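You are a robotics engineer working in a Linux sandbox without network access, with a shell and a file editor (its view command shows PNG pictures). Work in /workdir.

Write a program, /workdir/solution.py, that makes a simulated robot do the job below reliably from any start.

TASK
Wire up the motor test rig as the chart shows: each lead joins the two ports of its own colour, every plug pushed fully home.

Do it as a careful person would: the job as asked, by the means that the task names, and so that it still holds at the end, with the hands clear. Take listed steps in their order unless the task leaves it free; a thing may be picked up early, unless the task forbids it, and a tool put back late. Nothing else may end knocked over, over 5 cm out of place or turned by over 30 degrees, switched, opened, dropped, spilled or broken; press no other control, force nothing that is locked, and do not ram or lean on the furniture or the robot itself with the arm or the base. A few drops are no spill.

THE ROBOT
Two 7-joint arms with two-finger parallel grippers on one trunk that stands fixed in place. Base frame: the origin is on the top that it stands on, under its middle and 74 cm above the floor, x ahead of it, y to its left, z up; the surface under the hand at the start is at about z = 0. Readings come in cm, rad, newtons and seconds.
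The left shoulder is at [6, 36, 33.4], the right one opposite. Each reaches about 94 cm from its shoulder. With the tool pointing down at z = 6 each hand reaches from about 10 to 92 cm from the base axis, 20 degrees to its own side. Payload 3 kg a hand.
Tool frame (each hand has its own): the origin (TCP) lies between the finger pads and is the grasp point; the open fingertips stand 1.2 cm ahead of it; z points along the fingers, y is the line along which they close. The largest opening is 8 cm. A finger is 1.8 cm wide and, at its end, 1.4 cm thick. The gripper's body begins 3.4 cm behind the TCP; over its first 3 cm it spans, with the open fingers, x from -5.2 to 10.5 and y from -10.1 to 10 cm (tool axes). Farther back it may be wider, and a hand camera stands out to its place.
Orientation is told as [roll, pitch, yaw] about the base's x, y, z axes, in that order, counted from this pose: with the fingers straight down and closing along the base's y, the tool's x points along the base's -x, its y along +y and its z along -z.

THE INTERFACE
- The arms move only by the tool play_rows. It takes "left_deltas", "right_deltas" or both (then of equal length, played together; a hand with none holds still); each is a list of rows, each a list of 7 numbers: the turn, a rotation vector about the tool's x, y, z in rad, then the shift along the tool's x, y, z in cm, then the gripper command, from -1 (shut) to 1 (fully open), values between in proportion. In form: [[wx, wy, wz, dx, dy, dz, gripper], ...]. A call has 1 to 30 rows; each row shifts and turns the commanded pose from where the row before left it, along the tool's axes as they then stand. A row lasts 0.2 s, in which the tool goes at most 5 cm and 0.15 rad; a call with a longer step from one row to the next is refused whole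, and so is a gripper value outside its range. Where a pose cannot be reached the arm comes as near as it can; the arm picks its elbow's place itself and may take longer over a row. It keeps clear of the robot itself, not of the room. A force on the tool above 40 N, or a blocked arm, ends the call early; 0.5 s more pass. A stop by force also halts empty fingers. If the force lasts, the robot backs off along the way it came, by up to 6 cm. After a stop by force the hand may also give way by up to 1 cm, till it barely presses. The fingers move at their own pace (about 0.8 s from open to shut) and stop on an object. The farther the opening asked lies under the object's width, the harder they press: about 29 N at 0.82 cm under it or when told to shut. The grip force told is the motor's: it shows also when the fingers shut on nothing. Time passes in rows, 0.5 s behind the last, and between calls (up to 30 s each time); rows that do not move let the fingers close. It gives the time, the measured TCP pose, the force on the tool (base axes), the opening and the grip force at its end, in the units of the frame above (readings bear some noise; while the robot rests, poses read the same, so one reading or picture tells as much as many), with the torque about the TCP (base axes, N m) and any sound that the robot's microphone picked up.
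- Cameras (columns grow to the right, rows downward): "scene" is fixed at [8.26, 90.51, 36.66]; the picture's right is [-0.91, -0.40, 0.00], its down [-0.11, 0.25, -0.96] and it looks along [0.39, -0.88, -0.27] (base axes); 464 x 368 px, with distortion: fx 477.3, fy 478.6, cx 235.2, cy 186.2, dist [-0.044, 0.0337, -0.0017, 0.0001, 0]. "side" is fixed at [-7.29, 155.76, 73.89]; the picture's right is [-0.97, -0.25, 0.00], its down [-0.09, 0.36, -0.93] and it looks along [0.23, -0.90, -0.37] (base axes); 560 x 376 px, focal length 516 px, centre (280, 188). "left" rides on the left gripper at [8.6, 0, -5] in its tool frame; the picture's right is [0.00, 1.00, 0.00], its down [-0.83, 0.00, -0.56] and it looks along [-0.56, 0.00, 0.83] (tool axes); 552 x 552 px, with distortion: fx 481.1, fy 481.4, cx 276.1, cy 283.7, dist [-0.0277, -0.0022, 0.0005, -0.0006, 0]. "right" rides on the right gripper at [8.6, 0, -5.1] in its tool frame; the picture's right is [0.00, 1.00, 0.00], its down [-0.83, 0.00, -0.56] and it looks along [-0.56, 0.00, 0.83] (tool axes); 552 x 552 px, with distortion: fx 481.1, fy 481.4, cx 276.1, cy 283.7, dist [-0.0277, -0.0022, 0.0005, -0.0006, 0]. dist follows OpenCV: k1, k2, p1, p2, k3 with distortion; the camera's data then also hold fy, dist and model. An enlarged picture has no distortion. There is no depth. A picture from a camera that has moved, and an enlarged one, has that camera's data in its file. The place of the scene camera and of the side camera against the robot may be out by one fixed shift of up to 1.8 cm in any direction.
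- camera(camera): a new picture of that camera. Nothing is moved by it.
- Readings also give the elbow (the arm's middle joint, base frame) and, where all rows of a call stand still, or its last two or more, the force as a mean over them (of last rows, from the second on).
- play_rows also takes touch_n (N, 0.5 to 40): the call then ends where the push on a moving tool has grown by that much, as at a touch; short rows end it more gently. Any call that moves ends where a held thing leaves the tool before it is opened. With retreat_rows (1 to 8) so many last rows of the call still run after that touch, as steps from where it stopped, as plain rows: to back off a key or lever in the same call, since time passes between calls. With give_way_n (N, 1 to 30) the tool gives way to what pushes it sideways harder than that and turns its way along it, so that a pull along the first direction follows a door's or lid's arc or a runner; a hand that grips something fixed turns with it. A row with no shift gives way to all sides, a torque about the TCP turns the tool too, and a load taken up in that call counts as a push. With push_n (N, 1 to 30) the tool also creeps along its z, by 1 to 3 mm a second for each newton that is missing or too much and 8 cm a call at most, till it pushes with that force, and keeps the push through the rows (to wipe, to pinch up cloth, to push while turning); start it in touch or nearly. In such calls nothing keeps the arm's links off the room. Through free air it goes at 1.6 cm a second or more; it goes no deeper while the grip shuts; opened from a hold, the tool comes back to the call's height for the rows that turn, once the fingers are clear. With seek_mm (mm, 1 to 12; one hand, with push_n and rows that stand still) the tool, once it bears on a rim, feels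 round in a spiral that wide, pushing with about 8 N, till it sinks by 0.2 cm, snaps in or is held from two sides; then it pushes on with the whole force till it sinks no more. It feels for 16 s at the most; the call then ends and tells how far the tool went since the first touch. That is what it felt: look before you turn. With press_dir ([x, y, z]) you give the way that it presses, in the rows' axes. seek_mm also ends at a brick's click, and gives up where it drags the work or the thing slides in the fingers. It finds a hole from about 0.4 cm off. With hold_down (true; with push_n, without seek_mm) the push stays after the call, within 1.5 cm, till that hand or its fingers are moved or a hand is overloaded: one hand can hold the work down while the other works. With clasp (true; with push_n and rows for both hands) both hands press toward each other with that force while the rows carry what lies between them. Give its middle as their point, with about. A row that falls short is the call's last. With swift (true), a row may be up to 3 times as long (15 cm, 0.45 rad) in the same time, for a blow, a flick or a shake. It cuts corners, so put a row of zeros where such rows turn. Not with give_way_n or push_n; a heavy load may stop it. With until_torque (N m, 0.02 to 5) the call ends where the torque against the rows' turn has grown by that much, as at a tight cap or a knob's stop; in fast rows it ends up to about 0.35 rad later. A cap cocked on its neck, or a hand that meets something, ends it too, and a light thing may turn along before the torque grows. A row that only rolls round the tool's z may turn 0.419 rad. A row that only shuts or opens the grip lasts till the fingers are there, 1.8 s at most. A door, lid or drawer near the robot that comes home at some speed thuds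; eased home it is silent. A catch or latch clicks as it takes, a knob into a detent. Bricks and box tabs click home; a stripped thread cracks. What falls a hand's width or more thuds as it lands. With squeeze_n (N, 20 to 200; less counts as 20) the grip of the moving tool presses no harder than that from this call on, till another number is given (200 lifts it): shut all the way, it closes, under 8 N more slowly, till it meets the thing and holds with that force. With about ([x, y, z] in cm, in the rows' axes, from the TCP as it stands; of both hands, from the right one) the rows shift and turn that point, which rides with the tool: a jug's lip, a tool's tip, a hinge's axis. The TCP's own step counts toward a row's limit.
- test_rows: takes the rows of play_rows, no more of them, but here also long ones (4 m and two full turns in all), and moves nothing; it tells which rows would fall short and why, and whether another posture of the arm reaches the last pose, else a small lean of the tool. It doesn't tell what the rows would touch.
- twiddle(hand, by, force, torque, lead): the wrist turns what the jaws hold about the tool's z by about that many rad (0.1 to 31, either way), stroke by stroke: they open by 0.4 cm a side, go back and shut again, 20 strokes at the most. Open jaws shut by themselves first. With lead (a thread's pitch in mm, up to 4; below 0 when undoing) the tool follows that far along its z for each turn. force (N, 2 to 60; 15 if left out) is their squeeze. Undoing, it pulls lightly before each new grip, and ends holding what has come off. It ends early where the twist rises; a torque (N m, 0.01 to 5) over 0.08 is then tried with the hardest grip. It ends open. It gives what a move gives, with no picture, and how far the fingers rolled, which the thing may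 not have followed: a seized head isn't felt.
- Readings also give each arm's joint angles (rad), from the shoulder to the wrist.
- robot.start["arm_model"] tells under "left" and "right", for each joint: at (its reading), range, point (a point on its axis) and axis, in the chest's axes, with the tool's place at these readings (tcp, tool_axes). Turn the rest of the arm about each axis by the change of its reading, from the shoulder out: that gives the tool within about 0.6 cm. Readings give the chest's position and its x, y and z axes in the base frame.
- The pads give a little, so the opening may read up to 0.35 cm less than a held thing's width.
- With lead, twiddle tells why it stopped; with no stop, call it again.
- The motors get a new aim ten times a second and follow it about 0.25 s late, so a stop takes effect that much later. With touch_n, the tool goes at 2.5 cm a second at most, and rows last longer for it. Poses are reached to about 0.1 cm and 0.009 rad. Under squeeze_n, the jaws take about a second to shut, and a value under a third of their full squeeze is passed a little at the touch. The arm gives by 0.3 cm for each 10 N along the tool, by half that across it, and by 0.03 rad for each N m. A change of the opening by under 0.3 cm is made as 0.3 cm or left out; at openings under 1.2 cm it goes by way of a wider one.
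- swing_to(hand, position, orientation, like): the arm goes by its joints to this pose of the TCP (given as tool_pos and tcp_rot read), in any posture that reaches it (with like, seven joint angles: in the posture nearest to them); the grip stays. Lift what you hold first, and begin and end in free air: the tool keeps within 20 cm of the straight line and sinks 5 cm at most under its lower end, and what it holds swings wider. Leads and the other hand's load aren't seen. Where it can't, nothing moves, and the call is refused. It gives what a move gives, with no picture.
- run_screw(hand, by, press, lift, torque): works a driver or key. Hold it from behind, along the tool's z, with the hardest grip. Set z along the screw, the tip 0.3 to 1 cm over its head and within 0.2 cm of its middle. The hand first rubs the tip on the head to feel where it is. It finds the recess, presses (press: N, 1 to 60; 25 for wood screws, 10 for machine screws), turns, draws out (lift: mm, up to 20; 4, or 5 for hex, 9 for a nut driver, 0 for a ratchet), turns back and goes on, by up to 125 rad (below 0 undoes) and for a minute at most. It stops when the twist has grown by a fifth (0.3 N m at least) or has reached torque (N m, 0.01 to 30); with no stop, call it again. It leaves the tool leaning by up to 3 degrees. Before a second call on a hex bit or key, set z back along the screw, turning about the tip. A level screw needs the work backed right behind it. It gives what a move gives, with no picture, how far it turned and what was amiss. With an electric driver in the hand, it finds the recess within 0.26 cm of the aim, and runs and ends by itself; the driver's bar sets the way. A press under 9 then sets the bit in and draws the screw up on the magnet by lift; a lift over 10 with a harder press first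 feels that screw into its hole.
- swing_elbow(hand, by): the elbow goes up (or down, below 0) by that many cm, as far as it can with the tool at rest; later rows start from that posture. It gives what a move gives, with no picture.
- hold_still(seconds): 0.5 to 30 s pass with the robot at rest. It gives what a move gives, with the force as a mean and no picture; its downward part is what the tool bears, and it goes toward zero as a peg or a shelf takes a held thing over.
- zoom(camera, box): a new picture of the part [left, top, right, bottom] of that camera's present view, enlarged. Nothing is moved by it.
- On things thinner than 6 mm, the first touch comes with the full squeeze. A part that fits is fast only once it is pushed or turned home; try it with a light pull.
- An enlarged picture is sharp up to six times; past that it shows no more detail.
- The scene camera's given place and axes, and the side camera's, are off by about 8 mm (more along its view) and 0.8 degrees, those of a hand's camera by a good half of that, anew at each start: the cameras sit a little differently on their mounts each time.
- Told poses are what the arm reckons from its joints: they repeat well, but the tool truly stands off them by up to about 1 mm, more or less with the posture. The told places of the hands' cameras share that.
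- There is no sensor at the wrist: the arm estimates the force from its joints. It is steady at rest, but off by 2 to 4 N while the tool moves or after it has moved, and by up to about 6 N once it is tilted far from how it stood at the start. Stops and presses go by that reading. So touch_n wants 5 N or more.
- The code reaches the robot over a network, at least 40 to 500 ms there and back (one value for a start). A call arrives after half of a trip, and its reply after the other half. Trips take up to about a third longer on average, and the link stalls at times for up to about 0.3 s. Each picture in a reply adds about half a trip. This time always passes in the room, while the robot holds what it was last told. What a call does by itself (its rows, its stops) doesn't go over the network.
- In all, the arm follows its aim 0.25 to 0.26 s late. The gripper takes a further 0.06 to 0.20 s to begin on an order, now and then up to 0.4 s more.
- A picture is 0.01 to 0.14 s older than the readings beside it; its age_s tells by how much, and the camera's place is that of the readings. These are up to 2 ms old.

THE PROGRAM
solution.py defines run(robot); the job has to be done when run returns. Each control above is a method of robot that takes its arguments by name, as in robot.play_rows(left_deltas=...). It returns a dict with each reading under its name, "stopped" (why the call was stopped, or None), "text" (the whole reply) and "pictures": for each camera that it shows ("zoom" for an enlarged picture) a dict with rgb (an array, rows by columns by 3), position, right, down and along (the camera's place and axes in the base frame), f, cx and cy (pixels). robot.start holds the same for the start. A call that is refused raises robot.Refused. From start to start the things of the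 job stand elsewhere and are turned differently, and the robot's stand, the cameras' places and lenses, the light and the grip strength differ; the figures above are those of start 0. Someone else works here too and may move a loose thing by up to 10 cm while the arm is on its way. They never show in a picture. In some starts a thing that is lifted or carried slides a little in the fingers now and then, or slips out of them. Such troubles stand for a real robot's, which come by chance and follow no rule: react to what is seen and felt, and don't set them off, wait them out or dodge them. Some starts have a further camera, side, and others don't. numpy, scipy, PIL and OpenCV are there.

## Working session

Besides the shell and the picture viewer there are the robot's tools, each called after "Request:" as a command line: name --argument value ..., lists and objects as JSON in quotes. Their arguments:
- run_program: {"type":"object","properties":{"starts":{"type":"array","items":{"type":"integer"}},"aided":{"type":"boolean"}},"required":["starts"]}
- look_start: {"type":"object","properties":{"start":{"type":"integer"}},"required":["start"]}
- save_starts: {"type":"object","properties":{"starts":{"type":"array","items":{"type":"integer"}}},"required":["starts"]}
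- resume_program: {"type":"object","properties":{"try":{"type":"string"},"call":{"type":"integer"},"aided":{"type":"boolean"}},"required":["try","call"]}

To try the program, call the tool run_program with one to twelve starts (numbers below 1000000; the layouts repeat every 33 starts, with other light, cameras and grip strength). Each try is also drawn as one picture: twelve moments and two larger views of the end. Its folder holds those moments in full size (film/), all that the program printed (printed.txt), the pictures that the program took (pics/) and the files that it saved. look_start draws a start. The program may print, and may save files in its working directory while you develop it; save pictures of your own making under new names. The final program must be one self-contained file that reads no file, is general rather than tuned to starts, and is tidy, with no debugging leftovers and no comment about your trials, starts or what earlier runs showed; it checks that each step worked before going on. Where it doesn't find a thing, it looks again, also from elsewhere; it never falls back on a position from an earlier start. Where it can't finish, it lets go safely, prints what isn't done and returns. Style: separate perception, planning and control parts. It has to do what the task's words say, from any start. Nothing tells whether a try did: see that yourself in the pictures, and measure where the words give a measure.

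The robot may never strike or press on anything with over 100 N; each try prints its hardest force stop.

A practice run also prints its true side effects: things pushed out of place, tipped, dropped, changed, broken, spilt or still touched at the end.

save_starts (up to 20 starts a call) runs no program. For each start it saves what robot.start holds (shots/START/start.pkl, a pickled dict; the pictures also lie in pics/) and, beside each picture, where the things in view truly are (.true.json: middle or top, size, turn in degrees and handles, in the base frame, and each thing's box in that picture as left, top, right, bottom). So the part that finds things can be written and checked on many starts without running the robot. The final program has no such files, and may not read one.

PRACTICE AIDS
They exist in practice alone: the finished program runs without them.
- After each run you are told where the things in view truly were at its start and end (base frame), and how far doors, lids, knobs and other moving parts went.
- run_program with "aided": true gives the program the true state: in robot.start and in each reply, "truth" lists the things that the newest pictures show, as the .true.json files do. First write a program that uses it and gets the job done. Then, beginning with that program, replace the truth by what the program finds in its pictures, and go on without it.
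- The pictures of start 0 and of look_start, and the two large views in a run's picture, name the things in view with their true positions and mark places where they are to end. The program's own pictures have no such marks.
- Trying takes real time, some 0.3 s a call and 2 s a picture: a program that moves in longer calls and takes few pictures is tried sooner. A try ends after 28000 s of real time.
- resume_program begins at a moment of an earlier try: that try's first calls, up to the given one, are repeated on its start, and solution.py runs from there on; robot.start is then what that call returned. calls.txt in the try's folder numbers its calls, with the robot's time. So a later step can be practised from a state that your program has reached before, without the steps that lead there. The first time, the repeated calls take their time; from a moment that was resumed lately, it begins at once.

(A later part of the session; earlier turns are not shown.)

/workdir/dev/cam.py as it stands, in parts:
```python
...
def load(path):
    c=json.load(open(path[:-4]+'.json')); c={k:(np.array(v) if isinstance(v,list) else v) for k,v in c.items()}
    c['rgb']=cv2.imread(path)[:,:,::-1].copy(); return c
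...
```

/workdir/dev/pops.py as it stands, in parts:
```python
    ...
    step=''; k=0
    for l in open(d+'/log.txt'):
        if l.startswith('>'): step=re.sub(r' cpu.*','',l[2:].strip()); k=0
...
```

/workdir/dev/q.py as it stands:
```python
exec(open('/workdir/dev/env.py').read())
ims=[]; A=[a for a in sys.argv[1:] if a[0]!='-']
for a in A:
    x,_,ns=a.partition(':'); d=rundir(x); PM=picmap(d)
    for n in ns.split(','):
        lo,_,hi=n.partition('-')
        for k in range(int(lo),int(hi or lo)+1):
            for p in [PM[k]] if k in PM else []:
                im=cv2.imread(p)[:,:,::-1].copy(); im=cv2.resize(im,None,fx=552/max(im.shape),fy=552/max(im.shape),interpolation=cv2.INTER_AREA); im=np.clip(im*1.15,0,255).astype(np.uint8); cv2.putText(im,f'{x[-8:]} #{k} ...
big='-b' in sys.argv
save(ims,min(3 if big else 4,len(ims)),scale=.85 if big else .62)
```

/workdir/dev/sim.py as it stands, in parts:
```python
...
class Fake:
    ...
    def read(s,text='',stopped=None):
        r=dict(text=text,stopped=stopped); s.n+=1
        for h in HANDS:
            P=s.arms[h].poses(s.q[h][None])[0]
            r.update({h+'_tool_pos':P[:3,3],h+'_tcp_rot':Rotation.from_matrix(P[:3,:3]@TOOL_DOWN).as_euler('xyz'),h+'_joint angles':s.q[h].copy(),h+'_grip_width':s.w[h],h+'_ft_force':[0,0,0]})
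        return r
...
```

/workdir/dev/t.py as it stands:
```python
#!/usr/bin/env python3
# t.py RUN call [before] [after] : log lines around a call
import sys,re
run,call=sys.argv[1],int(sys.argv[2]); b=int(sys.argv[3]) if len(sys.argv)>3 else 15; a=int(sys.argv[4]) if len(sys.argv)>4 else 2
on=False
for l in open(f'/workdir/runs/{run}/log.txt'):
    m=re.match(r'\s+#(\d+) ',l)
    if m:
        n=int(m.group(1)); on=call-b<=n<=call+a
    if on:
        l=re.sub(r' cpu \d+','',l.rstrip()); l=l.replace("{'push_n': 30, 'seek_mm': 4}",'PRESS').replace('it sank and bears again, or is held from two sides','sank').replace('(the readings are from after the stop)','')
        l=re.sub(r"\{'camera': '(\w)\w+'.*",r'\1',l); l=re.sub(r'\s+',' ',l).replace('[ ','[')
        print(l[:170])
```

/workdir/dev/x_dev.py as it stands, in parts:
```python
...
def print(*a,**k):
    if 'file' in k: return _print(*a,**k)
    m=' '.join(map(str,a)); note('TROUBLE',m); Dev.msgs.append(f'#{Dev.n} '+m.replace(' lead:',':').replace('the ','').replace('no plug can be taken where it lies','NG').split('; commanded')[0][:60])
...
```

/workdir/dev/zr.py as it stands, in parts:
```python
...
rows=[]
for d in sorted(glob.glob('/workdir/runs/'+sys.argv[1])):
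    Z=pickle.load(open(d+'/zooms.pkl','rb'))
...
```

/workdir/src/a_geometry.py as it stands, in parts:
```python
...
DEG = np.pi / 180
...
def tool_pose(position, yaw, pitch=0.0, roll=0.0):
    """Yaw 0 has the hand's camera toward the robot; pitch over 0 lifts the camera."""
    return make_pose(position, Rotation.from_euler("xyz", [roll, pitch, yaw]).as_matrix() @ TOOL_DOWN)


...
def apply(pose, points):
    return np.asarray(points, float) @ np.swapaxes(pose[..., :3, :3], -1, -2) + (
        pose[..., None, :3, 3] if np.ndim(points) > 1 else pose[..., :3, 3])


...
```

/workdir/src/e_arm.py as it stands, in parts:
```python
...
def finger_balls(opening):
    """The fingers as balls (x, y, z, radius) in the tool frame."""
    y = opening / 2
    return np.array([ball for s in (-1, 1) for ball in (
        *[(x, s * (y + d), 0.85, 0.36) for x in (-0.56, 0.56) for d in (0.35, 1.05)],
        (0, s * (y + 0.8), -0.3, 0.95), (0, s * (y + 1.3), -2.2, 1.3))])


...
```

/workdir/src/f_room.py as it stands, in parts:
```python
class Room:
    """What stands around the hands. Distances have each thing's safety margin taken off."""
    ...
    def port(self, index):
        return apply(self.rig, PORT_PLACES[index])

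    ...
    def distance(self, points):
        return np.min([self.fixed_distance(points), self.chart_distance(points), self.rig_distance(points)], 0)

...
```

```bash
cd /workdir; python3 dev/t.py 077_start75 1349 19 2 | cut -c1-150; python3 dev/t.py 077_start80 738 13 2 | cut -c1-150; python3 dev/q.py 077_start75:1336-1345 077_start80:724-733 077_start77:1100-1122
```

```text
 #1330 t1926 swin r [37.65 -12.04 12.45] [13 15 -30] w 1.13 F [-17. 16. -25.]
 #1331 t1928 swin r [39.49 -1.92 11.17] [-1 1 -6] w 1.1 F [-17. -17. -12.]
 #1332 t1929 swin r [40.25 0.43 10.04] [0 -3 0] w 1.13 F [-2. -1. -0.] heard: pop
> push_pin_home right blue>3 . False
 #1333 t1930 play r [40.56 0.28 8.86] [0 -3 1] w 1.13 F [-1. -0. -0.]
> measure_hold right .
 #1334 zoom r
 fit 89 hold blue tip [0.28 0.09 3.77] tilt [5. 0.] abs 0 moved [0.01 0.08 0.04] [0.02 0. ] roll 0 fit 0.83
 #1335 zoom r
 disc [0. 0. 0.]
 #1336 t1932 play r [40.48 0.37 6.81] [0 -5 0] w 1.13 F [-1. -1. 0.]
 #1337 t1935 play r [40.47 0.36 5.59] [0 -5 0] w 1.13 F [0. 0. 1.] {'push_n': 10, 'seek_mm': 4} sank
> twist_home right
 #1338 t1937 play r [40.53 0.35 5.23] [2 -4 0] w 1.15 F [-2. -3. 23.] {'push_n': 24, 'give_way_n': 2} heard: snap
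> leave_plug right blue>3
 #1339 t1938 play r [40.54 0.31 5.29] [2 -4 0] w 1.13 F [1. 0. 12.]
 #1340 t1940 play r [40.53 0.29 5.33] [2 -4 0] w 1.73 F [-1. -1. 4.]
 #1341 t1942 play r [40.15 -0.01 6.69] [1 -4 1] w 1.68 F [-1. 0. -5.]
 #1342 zoom r
 port 3 [0.8 0.53 0.02] [np.float64(0.2)]
 #1343 t1944 play r [40.56 0.32 5.64] [2 -4 0] w 1.68 F [-1. -0. 1.] {'touch_n': 10}
 #1344 t1945 play r [40.5 0.31 5.64] [2 -4 0] w 1.13 F [-2. -1. 0.]
 #1345 t1947 play r [40.47 0.31 5.43] [2 -4 0] w 1.1 F [-4. -1. 20.] {'push_n': 20, 'give_way_n': 2}
 #1346 t1948 play r [40.38 0.28 5.46] [2 -5 0] w 1.1 F [-1. 1. 9.]
 #1347 t1950 play r [40.4 0.28 5.5 ] [2 -5 0] w 1.68 F [-2. 0. 1.]
 #1348 t1951 play r [40.07 0.05 6.93] [2 -4 0] w 1.68 F [-2. -0. -9.]
 #1349 t1952 play r [40.11 0.08 8.91] [2 -4 0] w 1.68 F [-2. 1. -0.] heard: pop
 #1350 t1953 play r [40.1 0.07 8.89] [2 -4 0] w 5.47 F [-2. 0. -0.]
 #1351 t1956 play r [36.49 -0.24 17.64] [2 -4 0] w 5.47 F [-1. -0. -2.]
 #725 t1083 play r [36.15 6.97 5.12] [0 0 75] w 1.66 F [-0. -0. 2.] {'touch_n': 12}
 #726 t1084 play r [36.18 6.96 5.12] [0 0 75] w 1.08 F [1. -3. 3.]
 #727 t1086 play r [36.22 7.03 4.96] [-1 -1 75] w 1.08 F [-1. -1. 24.] {'push_n': 24, 'give_way_n': 2}
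> leave_plug right red>7
 #728 t1087 play r [36.21 7.04 5.02] [-1 -1 75] w 1.08 F [0. 2. 11.]
 #729 t1088 play r [36.21 7.04 5.01] [-1 -1 75] w 1.68 F [-1. -1. 1.]
 #730 t1089 play r [36.05 6.73 6.62] [0 0 75] w 1.68 F [0. 0. -0.]
 #731 zoom r
 port 7 [0.36 0.74 0.05] [np.float64(0.2)]
 #732 t1091 play r [36.27 7.08 5.25] [-1 -1 75] w 1.68 F [-2. 0. 3.] {'touch_n': 10}
 #733 t1092 play r [36.27 7.08 5.24] [-1 -1 75] w 1.08 F [-1. 0. 3.]
 #734 t1094 play r [36.23 7.17 5.16] [-1 -1 75] w 1.08 F [-3. -0. 18.] {'push_n': 20, 'give_way_n': 2}
 #735 t1095 play r [36.22 7.15 5.19] [-1 -1 75] w 1.08 F [-0. 2. 10.]
 #736 t1096 play r [36.22 7.14 5.18] [-1 -1 75] w 1.68 F [-1. 0. 2.]
 #737 t1097 play r [36.05 6.94 6.83] [-1 -1 75] w 1.68 F [0. -0. -2.]
 #738 t1098 play r [36.05 6.91 8.85] [-1 -1 75] w 1.68 F [-1. -1. 1.] heard: pop
 #739 t1100 play r [36.05 6.92 8.84] [-1 -1 75] w 5.47 F [-1. -1. 1.]
 #740 t1102 play r [35.08 4.01 17.81] [-1 -1 75] w 5.47 F [-1. -1. 2.]
```

View /workdir/dev/a.png

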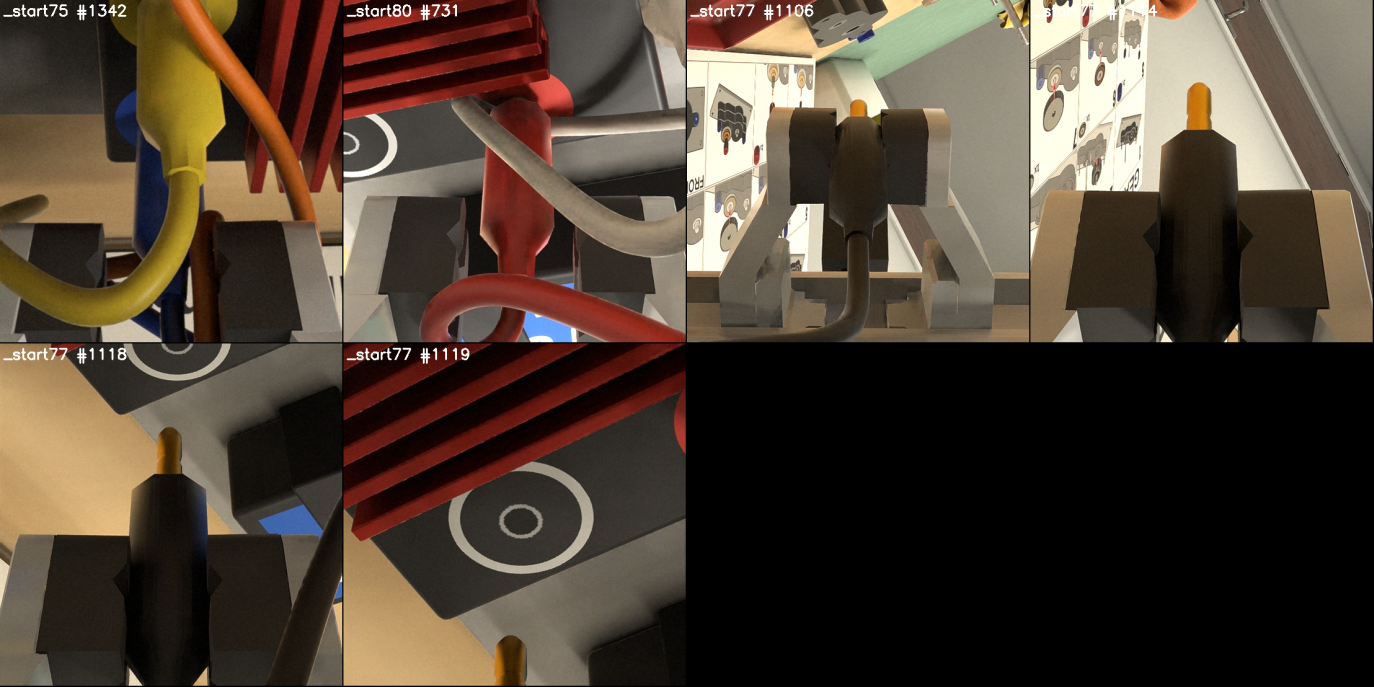

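```bash
cd /workdir; cat > dev/fs.py <<'E'
# fs.py GLOB : force stops with their step
import re,glob,sys
for d in sorted(glob.glob('/workdir/runs/'+sys.argv[1])):
    step='';prev=''
    for l in open(d+'/log.txt'):
        if l.startswith('>'): step=re.sub(r' cpu.*','',l[2:].strip())
        elif l.lstrip().startswith('#') and 'limit at' in l:
            print(d[-2:],step[:28],re.sub(r'\s+',' ',re.sub(r'the force on the tool passed its limit at|\(the readings.*| t\d+','',l.strip()))[:110])
E
python3 dev/fs.py '077_*'; python3 - <<'E'
import re,glob
for d in sorted(glob.glob('/workdir/runs/077_*')):
    L=open(d+'/log.txt').read().splitlines()
    for i,l in enumerate(L):
        if "fingers' way" in l:
            st=[m for m in L[:i] if m.startswith('>')][-1]; f=[m for m in L[:i] if m.lstrip().startswith('fit')][-1]
            print(d[-2:],st[2:22],'|',re.sub(r'\s+',' ',L[i-1])[:75],'|',re.sub(r'\s+',' ',re.sub('moved.*roll','',f))[4:95])
E
```

```text
70 set_down left #201 play l [33.94 -9.9 5.82] [ 0 0 -120] w 0.42 F [-0. -1. 0.] 55 N 
71 twist_home right #290 play r [ 34.82 -10.71 5.77] [ 0 -4 -123] w 1.02 F [-0. 2. 3.] {'push_n': 25} 40 N 
71 twist_home right #291 play r [ 34.82 -10.69 5.76] [ 0 -4 -118] w 1.02 F [-2. -2. 3.] {'push_n': 25} 40 N 
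71 twist_home right #302 play r [ 34.91 -10.75 5.79] [ 0 -4 -134] w 1.02 F [-0. -0. 4.] {'push_n': 24, 'give_way_n': 2} 40 N 
71 twist_home right #303 play r [ 34.89 -10.71 5.77] [ 0 -4 -127] w 1.02 F [-2. -0. 4.] {'push_n': 25} 40 N 
71 twist_home right #304 play r [ 34.86 -10.68 5.76] [ 1 -5 -122] w 1.02 F [-2. 2. 3.] {'push_n': 25} 40 N 
71 twist_home right #316 play r [ 34.77 -10.63 5.76] [ 1 -7 -125] w 1.02 F [-1. 1. 3.] {'push_n': 25} 40 N 
71 twist_home right #317 play r [ 34.77 -10.63 5.71] [ 1 -7 -116] w 1.02 F [-4. 1. 3.] {'push_n': 25} 40 N 
71 twist_home right #326 play r [ 34.84 -10.63 5.88] [ 1 -1 -127] w 1.08 F [ 0. -0. 5.] {'push_n': 25} 40 N 
71 leave_plug right orange>2 #330 play r [ 34.88 -10.65 5.66] [ 1 -1 -127] w 1.74 F [-2. 2. 2.] 40 N 
75 hand_over left orange>5 #738 play l [30.92 4.22 19.36] [-30 -12 -65] w 2.97 F [-1. -0. 1.] 40 N 
75 measure_hold left . #1416 play l [40.37 -0.12 7.24] [0 6 0] w 1.03 F [-1. -1. 4.] {'push_n': 10, 'seek_mm': 4} 40 N 
76 twist_home right #1036 play r [39.86 6.9 5.07] [ 0 -3 150] w 1.06 F [ 0. 0. -1.] {'push_n': 24, 'give_way_n': 2} 40 N 
77 choose_pick yellow>4 #216 play l [ 28.63 -12.78 1.69] [ 8 0 -4] w 1.01 F [-0. -1. 0.] 40 N 
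77 choose_pick white>9 #447 play l [15.9 10.66 1.43] [ 0 12 -117] w 2.04 F [-2. -0. 0.] {'touch_n': 12} 40 N 
77 pinch_up red>10 . . #1167 play r [37.21 18.29 4.52] [ 0 15 -111] w 3.24 F [-1. -3. 2.] 40 N 
78 twist_home right #299 play r [34.72 -5.81 5.81] [ 0 -1 -135] w 1.01 F [-3. -0. -1.] {'push_n': 24, 'give_way_n': 2} 40 N 
78 twist_home right #300 play r [34.73 -5.79 5.79] [ 1 -1 -123] w 1.01 F [-1. 0. 1.] {'push_n': 25} 40 N 
78 twist_home right #301 play r [34.73 -5.77 5.78] [ 1 -1 -117] w 1.01 F [0. 2. 0.] {'push_n': 25} 40 N 
78 twist_home right #308 play r [34.67 -5.84 5.8 ] [ 0 -1 -135] w 1.01 F [-1. 3. -0.] {'push_n': 24, 'give_way_n': 2} 40 N 
78 twist_home right #309 play r [34.68 -5.83 5.8 ] [ 1 -1 -130] w 1.01 F [ 0. 2. -0.] {'push_n': 25} 40 N 
78 twist_home right #310 play r [34.7 -5.82 5.78] [ 1 -2 -119] w 1.01 F [-1. 1. 1.] {'push_n': 25} 40 N 
79 pinch_up red>7 . . #720 play r [20.1 5.01 1.25] [ 0 0 -6] w 3.18 F [-1. -0. -1.] {'touch_n': 12} 40 N 
70 choose_pick blue>3 c |  #115 t196 play r [ 36.26 -19.02 2.44] [ 0 -7 110] w 1.98 F [-2. -2. 2.] {' |  6 near blue [ 35.8 -17.64 0.55] slope -1 0 fit [0.88] | err [-0.1 -0.04 -0.05] 89
70 choose_pick blue>3 c |  #154 t242 play r [ 36.34 -18.92 2.43] [ 0 -7 110] w 2.05 F [-1. -1. 1.] {' |  8 near blue [ 35.83 -17.66 0.55] slope -1 0 fit [0.87] | err [-0.07 0.04 -0.05] 89
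71 choose_pick orange>5 |  #353 t581 play l [23.26 -1.23 2.3 ] [ 8 -2 -68] w 1.98 F [-4. -2. 2.] {'to |  28 near orange [24.05 -2.27 0.55] slope -2 0 fit [0.84] | err [ 0.15 0.03 -0.05] 88
71 choose_pick orange>5 |  #394 t626 play l [23.28 -1.15 2.43] [ 8 -2 -68] w 1.95 F [-3. -0. 1.] {'to |  30 near orange [24.06 -2.23 0.56] slope -2 0 fit [0.84] | err [ 0.16 0.07 -0.04] 88
75 choose_pick blue>0 c |  #64 t93 play r [ 45.48 -21.19 2.55] [ 0 18 -103] w 2.05 F [-2. 1. 1.] {'to |  1 near blue [ 45.24 -21.79 0.53] slope 0 0 fit [0.82] | err [ 0.04 0.01 -0.07] 90
75 choose_pick blue>0 c |  #109 t142 play r [ 45.41 -21.37 2.53] [ 0 18 -103] w 2.05 F [-1. 0. 2.] {' |  3 near blue [ 45.28 -21.87 0.54] slope 0 0 fit [0.82] | err [ 0.08 -0.07 -0.06] 90
76 choose_pick white>8  |  #483 t796 play r [19.33 10.85 2.18] [ 1 -5 11] w 1.95 F [ 1. -1. 1.] {'tou |  39 near white [20.82 11.07 0.8 ] slope -17 0 fit [0.56]
76 choose_pick white>8  |  #534 t865 play r [19.49 10.86 2.28] [ 1 0 10] w 1.95 F [1. 0. 0.] {'touch_ |  41 near white [20.86 11.04 0.72] slope -18 0 fit [0.64] | err [ 0.26 -0.16 -0.18] 73
80 hand_over right red> |  #896 t1324 play l [25.44 7.69 16.35] [ 3 60 43] w 4.0 F [7. 7. 4.] {'touch |  70 over red [-1.27 -0.01 0.69] slope 22 0 fit 0.71
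```

```bash
cd /workdir; python3 dev/q.py 077_start70:113,116 077_start71:351,354 077_start75:62,65 077_start76:481,484; python3 dev/t.py 077_start78 305 10 22 | cut -c1-140
```

```text
 #295 t487 play r [35. -5.35 6.12] [1 -5 -135] w 0.97 F [2. 2. 2.]
 caught True
 #296 t488 play r [34.99 -5.36 6.11] [1 -5 -135] w 1.67 F [-1. 2. -3.]
 #297 t489 play r [34.75 -5.8 5.92] [0 0 -135] w 1.67 F [-0. 1. -2.]
 #298 t490 play r [34.76 -5.8 5.91] [0 0 -135] w 1.01 F [0. 0. -2.]
> twist_home right
 #299 t491 play r [34.72 -5.81 5.81] [0 -1 -135] w 1.01 F [-3. -0. -1.] {'push_n': 24, 'give_way_n': 2} the force on the tool passed its lim
 #300 t493 play r [34.73 -5.79 5.79] [1 -1 -123] w 1.01 F [-1. 0. 1.] {'push_n': 25} the force on the tool passed its limit at 40 N 
 #301 t494 play r [34.73 -5.77 5.78] [1 -1 -117] w 1.01 F [0. 2. 0.] {'push_n': 25} the force on the tool passed its limit at 40 N 
 #302 t495 play r [34.73 -5.77 5.78] [1 -1 -117] w 1.01 F [-0. 1. 0.]
 #303 t496 play r [34.89 -5.73 9.57] [0 0 -134] w 1.01 F [-2. 0. -1.]
> measure_hold right . .
 #304 zoom r
 fit 25 hold orange tip [0.17 0.02 4.4 ] tilt [2. -0.] abs 0 moved [0.06 0.03 -0.01] [0.04 -0. ] roll 0 fit 0.88
 #305 zoom r
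 disc [-0.03 0.07 0. ]
 #306 t502 play r [34.79 -5.6 7.47] [0 -2 -135] w 1.01 F [-1. -1. -1.]
 #307 t511 play r [34.58 -5.92 6.1 ] [0 -1 -135] w 1.01 F [0. 4. -1.] {'push_n': 10, 'seek_mm': 4} sank
> twist_home right
 #308 t512 play r [34.67 -5.84 5.8 ] [0 -1 -135] w 1.01 F [-1. 3. -0.] {'push_n': 24, 'give_way_n': 2} the force on the tool passed its limi
 #309 t514 play r [34.68 -5.83 5.8 ] [1 -1 -130] w 1.01 F [0. 2. -0.] {'push_n': 25} the force on the tool passed its limit at 40 N 
 #310 t515 play r [34.7 -5.82 5.78] [1 -2 -119] w 1.01 F [-1. 1. 1.] {'push_n': 25} the force on the tool passed its limit at 40 N 
> grip_anew right .
 #311 t516 play r [34.7 -5.82 5.78] [1 -2 -119] w 1.01 F [-1. 1. 0.]
 #312 t517 play r [34.72 -5.83 5.79] [1 -2 -119] w 1.01 F [-6. 4. 1.]
 #313 t518 play r [34.67 -5.8 5.78] [1 -2 -120] w 1.01 F [5. -4. -2.]
 #314 t519 play r [34.7 -5.82 5.79] [1 -2 -119] w 1.01 F [-1. 0. -1.]
 caught True
 #315 t520 play r [34.69 -5.82 5.78] [1 -2 -119] w 1.71 F [-2. 1. -1.]
 #316 t521 play r [34.91 -5.74 6. ] [0 0 -135] w 1.71 F [-1. 1. 0.]
 #317 t522 play r [34.9 -5.73 5.99] [0 0 -135] w 1.03 F [-1. 2. 0.]
> twist_home right
 #318 t525 play r [34.87 -5.67 5.8 ] [1 0 -134] w 1.03 F [-1. 1. 24.] {'push_n': 24, 'give_way_n': 2} heard: snap
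> leave_plug right orange>2
 #319 t526 play r [34.86 -5.66 5.8 ] [1 0 -135] w 1.03 F [1. 4. 10.]
 #320 t527 play r [34.86 -5.67 5.8 ] [1 0 -135] w 1.73 F [-2. 2. 0.]
 #321 t528 play r [34.62 -5.79 7.57] [1 -1 -135] w 1.73 F [0. 0. -2.]
 #322 zoom r
 port 2 [0.01 0.75 0.21] [np.float64(-0.0)]
 #323 t530 play r [34.64 -5.81 8.67] [1 -1 -135] w 1.73 F [-2. 1. -1.]
 #324 t531 play r [34.66 -5.8 8.76] [1 -1 -135] w 5.53 F [-2. 0. -1.]
 #325 t534 play r [36.8 -3.53 17.62] [1 -1 -135] w 5.53 F [-3. 1. -2.]
 #326 t535 play r [36.79 -3.53 17.61] [1 -1 -135] w 6.03 F [-2. 1. -2.]
 #327 t537 swin r [41.44 -30.93 39.18] [2 3 118] w 6.03 F [-1. 0. -2.]
```

View /workdir/dev/a.png

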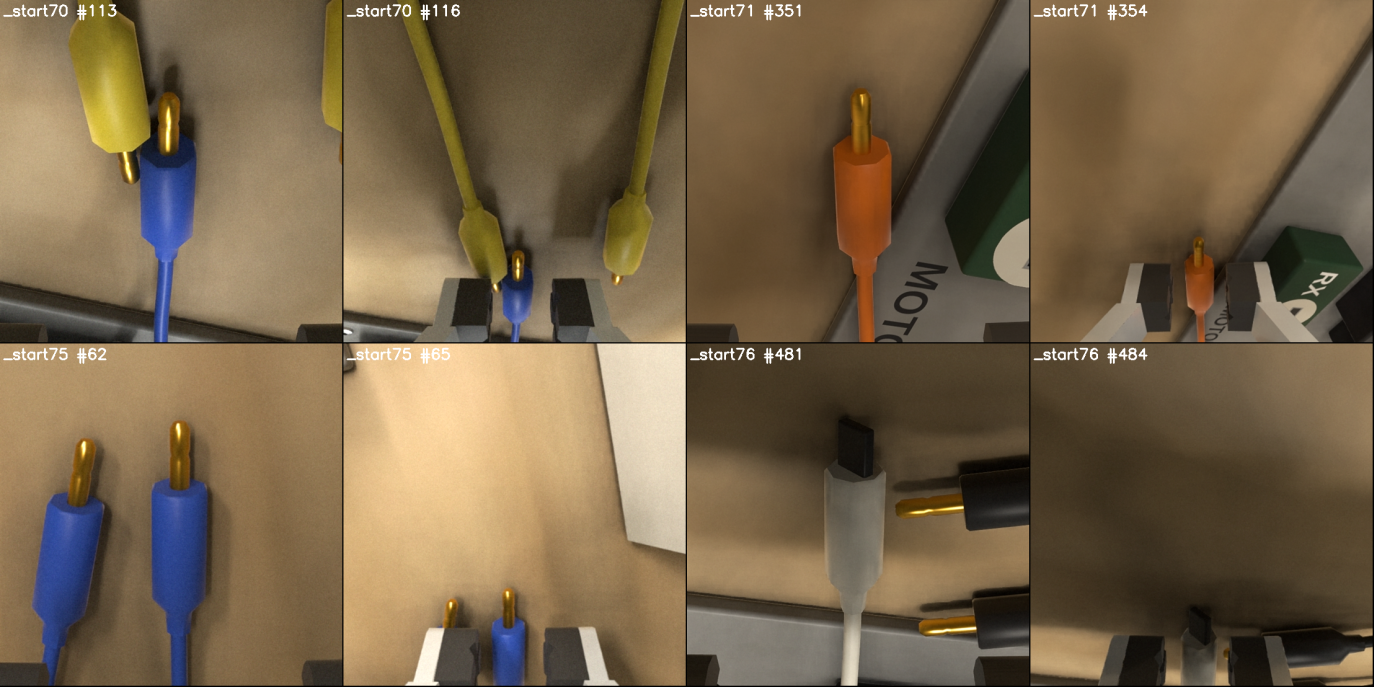

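```bash
cd /workdir; python3 - <<'E'
exec(open('dev/env.py').read())
for run,pos in (('077_start78',(34.9,-5.66,5.67)),):
    rigs,_,seated=pickle.load(open(f'runs/{run}/ports.pkl','rb')); room=Room(); room.rig=rigs['right']; room.seated={k:np.zeros(3) for k in (0,1,3,4)}
    p=room.port(2); print(p)
    for z in (5.67,5.3):
        out=[]
        for yaw in range(0,180,15):
            T=tool_pose((*p[:2],z),yaw*DEG)
            f=lambda o:(room.distance(apply(T,finger_balls(o)[:,:3]))-finger_balls(o)[:,3]).min()
            out.append(f'{yaw}:{f(1.7):.2f}/{f(1.1):.2f}')
        print(z,' '.join(out))
E
grep -h -A1 "> leave_plug" runs/07[67]_*/log.txt | grep -A1 ">2 " | grep play | sed -E 's/.*play (.) \[([^]]*)\] \[([^]]*)\].*/\1 \2 \3/' | awk '{printf "%s z%s y%s; ",$1,$4,$7}'
```

```text
[34.89 -5.73  2.66]
5.67 0:0.00/0.00 15:-0.05/-0.05 30:-0.05/0.00 45:0.09/0.04 60:0.05/0.22 75:-0.21/0.04 90:-0.34/-0.05 105:-0.22/0.03 120:0.04/0.11 135:-0.04/0.02 150:-0.05/-0.05 165:-0.05/-0.05
5.3 0:-0.17/-0.17 15:-0.42/-0.42 30:-0.37/-0.17 45:-0.03/-0.11 60:-0.02/-0.02 75:-0.25/0.01 90:-0.38/-0.08 105:-0.26/0.00 120:0.04/-0.01 135:-0.28/-0.13 150:-0.42/-0.42 165:-0.42/-0.36
r z5.8 y-135; r z5.74 y-45; r z5.77 y-150; r z5.85 y-150; r z5.82 y0; l z5.88 y136; l z5.72 y-134; r z5.95 y-45; r z5.86 y136; r z5.91 y-44; l z6.18 y45; r z5.61 y-45; r z5.86 y150; r z5.8 y45; r z5.9 y-179; r z4.86 y-127; r z5.87 y-135; r z5.89 y0; r z5.32 y-60; l z5.83 y-44; r z5.81 y0; r z5.99 y-136; r z5.8 y-135; r z5.84 y-15; r z5.89 y-30; 
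```

```bash
cd /workdir; python3 dev/t.py 077_start70 201 9 4 | cut -c1-150; echo; python3 dev/t.py 077_start71 629 12 12 | cut -c1-170; echo; python3 dev/t.py 077_start75 294 6 2 | cut -c1-250; echo; python3 dev/t.py 077_start75 738 8 1 | cut -c1-170;  echo; python3 dev/t.py 077_start77 1167 5 1 | cut -c1-170
```

```text
 #192 t290 swin l [39.29 -12.65 9.63] [3 -1 -72] w 3.46 F [-1. -1. 0.]
 #193 t291 swin l [36.35 -14.07 6.08] [1 -1 -71] w 3.46 F [0. 1. -0.]
 #194 t292 swin l [34.79 -14.64 4.26] [0 0 -70] w 3.46 F [-2. 0. -0.]
 #195 t293 play l [34.79 -14.58 2.66] [0 0 -70] w 3.15 F [-1. -1. -1.]
 #196 t295 play l [34.75 -14.7 1.26] [0 0 -70] w 3.15 F [-2. -0. -0.] {'touch_n': 12}
 #197 t296 play l [34.75 -14.7 1.27] [0 0 -70] w 0.42 F [-2. -0. -0.]
 #198 t298 play l [36.29 -12.07 9.65] [0 0 -70] w 0.42 F [1. -0. 1.]
> set_down left
 #199 t300 play l [37.38 -10.02 9.66] [0 0 -70] w 0.42 F [-1. -1. 1.]
 #200 t302 swin l [34.25 -9.54 7.7 ] [0 0 -120] w 0.42 F [-1. 1. -0.]
 #201 t303 play l [33.94 -9.9 5.82] [0 0 -120] w 0.42 F [-0. -1. 0.] the force on the tool passed its limit at 55 N 
TROUBLE blue lead: the left hand did not get there (stopped in row 4 (left hand): the force on the tool passed its limit at 55 N ; the commanded pose 
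 SNAP recover
 #202 camera l
 #203 camera r
 #204 zoom s
> recover
> set_down left
 #205 t305 play l [33.92 -9.88 5.81] [0 0 -120] w 1.71 F [-1. -1. 1.]

 #617 t948 play r [37. -36.97 44.05] [0 0 90] w 3.99 F [1. -0. 4.]
 #618 t951 swin r [28.82 -12.58 21.03] [48 30 22] w 3.99 F [2. 3. 1.]
 #619 t952 swin r [23.93 -9.78 15.82] [36 55 -4] w 3.99 F [1. 4. 1.]
 #620 zoom r
 fit 45 over white [-1.39 -0. 0.77] slope 3 moved [-0.05 -0.05 0.03] [-0.03 -0.03] roll 0 fit 0.54
 #621 t954 play r [21.57 -7.58 14.07] [33 54 -4] w 3.99 F [-1. 4. 1.]
 #622 t956 play r [20.79 -6.64 13.41] [32 54 -5] w 3.99 F [1. 5. 3.] {'touch_n': 12}
 #623 t957 play r [20.8 -6.62 13.42] [32 54 -5] w 1.08 F [2. 6. 3.]
 #624 t958 play l [19.31 -4.6 12.7 ] [-39 -28 -45] w 2.97 F [2. 1. 3.]
 #625 t959 play l [20.28 -0.98 16.13] [-39 -28 -45] w 2.97 F [2. -0. 2.]
 #626 t969 play l [20.29 -1.07 16.12] [-39 -28 -45] w 2.97 F [2. -1. 2.] {'touch_n': 12}
 #627 t980 play l [20.3 -1.05 16.22] [-39 -28 -45] w 2.97 F [1. -1. 2.] {'touch_n': 12}
 #628 t990 play l [20.32 -1.06 16.14] [-39 -28 -45] w 2.97 F [1. 0. 3.] {'touch_n': 12}
 #629 t1000 play l [20.18 -1.14 16.15] [-39 -28 -45] w 2.97 F [2. -0. 2.] {'touch_n': 12}
TROUBLE white lead: the left arm found no way back
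 SNAP recover
 #630 camera r
 #631 camera l
 #632 zoom s
> recover
> set_down left
 #633 t1002 play l [20.67 0.45 17.7 ] [-39 -28 -45] w 2.97 F [2. 0. 3.]
 #634 t1002 play l [20.66 0.45 17.7 ] [-39 -28 -45] w 1.68 F [2. 0. 3.]
 #635 t1004 play l [21.23 2.53 19.73] [-39 -28 -45] w 1.68 F [2. -1. 2.]
 #636 t1005 play l [21.24 2.52 19.73] [-39 -28 -45] w 6.03 F [2. -1. 2.]
 #637 t1008 swin l [18.59 1.26 22.71] [-28 -7 -35] w 6.03 F [2. 1. 3.]
 #638 t1010 swin l [37.01 37.02 44.02] [0 0 -90] w 6.03 F [0. 1. 1.]
> set_down right
 #639 t1011 play r [22.01 -5.51 13.45] [32 54 -5] w 1.08 F [-0. 4. -0.]
 #640 t1014 swin r [21.09 -0.49 11.65] [17 14 71] w 1.08 F [-0. -0. 2.]
 #641 t1015 swin r [20.46 2.35 9.76] [0 0 120] w 1.05 F [-2. 0. 4.]

 #288 t406 play r [40.59 0.25 5.07] [0 0 0] w 1.73 F [7. 0. 7.]
 #289 t406 play r [40.47 0.34 5.06] [0 0 0] w 1.06 F [5. 2. 6.]
> twist_home right
 #290 t409 play r [40.47 0.32 5.03] [1 0 0] w 1.06 F [-0. 0. 25.] {'push_n': 24, 'give_way_n': 2}
 #291 t412 play r [40.63 0.3 5. ] [1 0 0] w 1.06 F [0. 1. 25.] {'push_n': 25}
 #292 t416 play r [40.61 0.3 5. ] [1 0 0] w 1.06 F [2. 2. 22.] {'push_n': 25}
 #293 t417 play r [40.61 0.3 5. ] [1 0 0] w 1.06 F [7. 4. 6.]
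 #294 t418 play r [40.17 0.25 8.28] [-1 0 1] w 1.06 F [-0. 1. -0.]
TROUBLE blue lead: the right hand did not get there (out of reach)
 SNAP recover
 #295 camera r
 #296 camera l

 #730 t1080 swin l [30.32 3.53 17.79] [-30 -12 -65] w 1.06 F [-2. -1. 1.]
 #731 t1081 play r [37. -36.99 44. ] [0 0 90] w 4.0 F [-2. 1. 0.]
 #732 t1084 swin r [33.76 -2.43 20.22] [21 -61 102] w 4.0 F [-0. -2. -1.]
 #733 zoom r
 fit 44 over orange [-1.12 -0. 0.86] slope 14 moved [0.01 -0. -0.01] [0.07 -0.02] roll 0 fit 0.66
 #734 t1085 play r [31.85 0.13 18.35] [23 -64 99] w 4.0 F [-0. 0. -1.]
 #735 t1087 play r [31.24 1.12 17.81] [23 -64 99] w 3.98 F [0. -2. 1.] {'touch_n': 12}
 #736 t1088 play r [31.18 1.13 17.82] [23 -64 99] w 1.06 F [1. -1. -0.]
 #737 t1089 play l [30.31 3.53 17.79] [-30 -12 -65] w 2.94 F [-1. 2. 1.]
 #738 t1090 play l [30.92 4.22 19.36] [-30 -12 -65] w 2.97 F [-1. -0. 1.] the force on the tool passed its limit at 40 N 
TROUBLE orange lead: the left hand did not get there (stopped in row 2 (right hand): the force on the tool passed its limit at 40 N ; the commanded pose is now the measur
 SNAP recover
 #739 camera r

 #1162 zoom l
 fit 95 rest red [34.99 17.11 1.78] slope 14 moved [0.67 0.03 0.13] [0.24 -0.03] roll 0 fit 0.35 | err [-1.91 -1.59 0.68] 66
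> rearrange red>10 .
> pinch_up red>10 . .
 #1163 t1744 swin l [37.05 36.99 44.04] [0 0 -90] w 7.99 F [-1. -2. -0.]
 #1164 t1745 play r [37.05 -36.93 44.02] [0 0 90] w 3.53 F [0. -1. -1.]
 #1165 t1748 swin r [48.82 6.87 15.17] [5 12 -142] w 3.53 F [0. 1. -0.]
 #1166 t1750 swin r [37.14 18.19 5.12] [0 15 -111] w 3.53 F [0. -1. -1.]
 #1167 t1751 play r [37.21 18.29 4.52] [0 15 -111] w 3.24 F [-1. -3. 2.] the force on the tool passed its limit at 40 N 
TROUBLE red lead: the right hand did not get there (stopped in row 2 (right hand): the force on the tool passed its limit at 40 N ; the commanded pose is now the measured
 SNAP recover
 #1168 camera r
```

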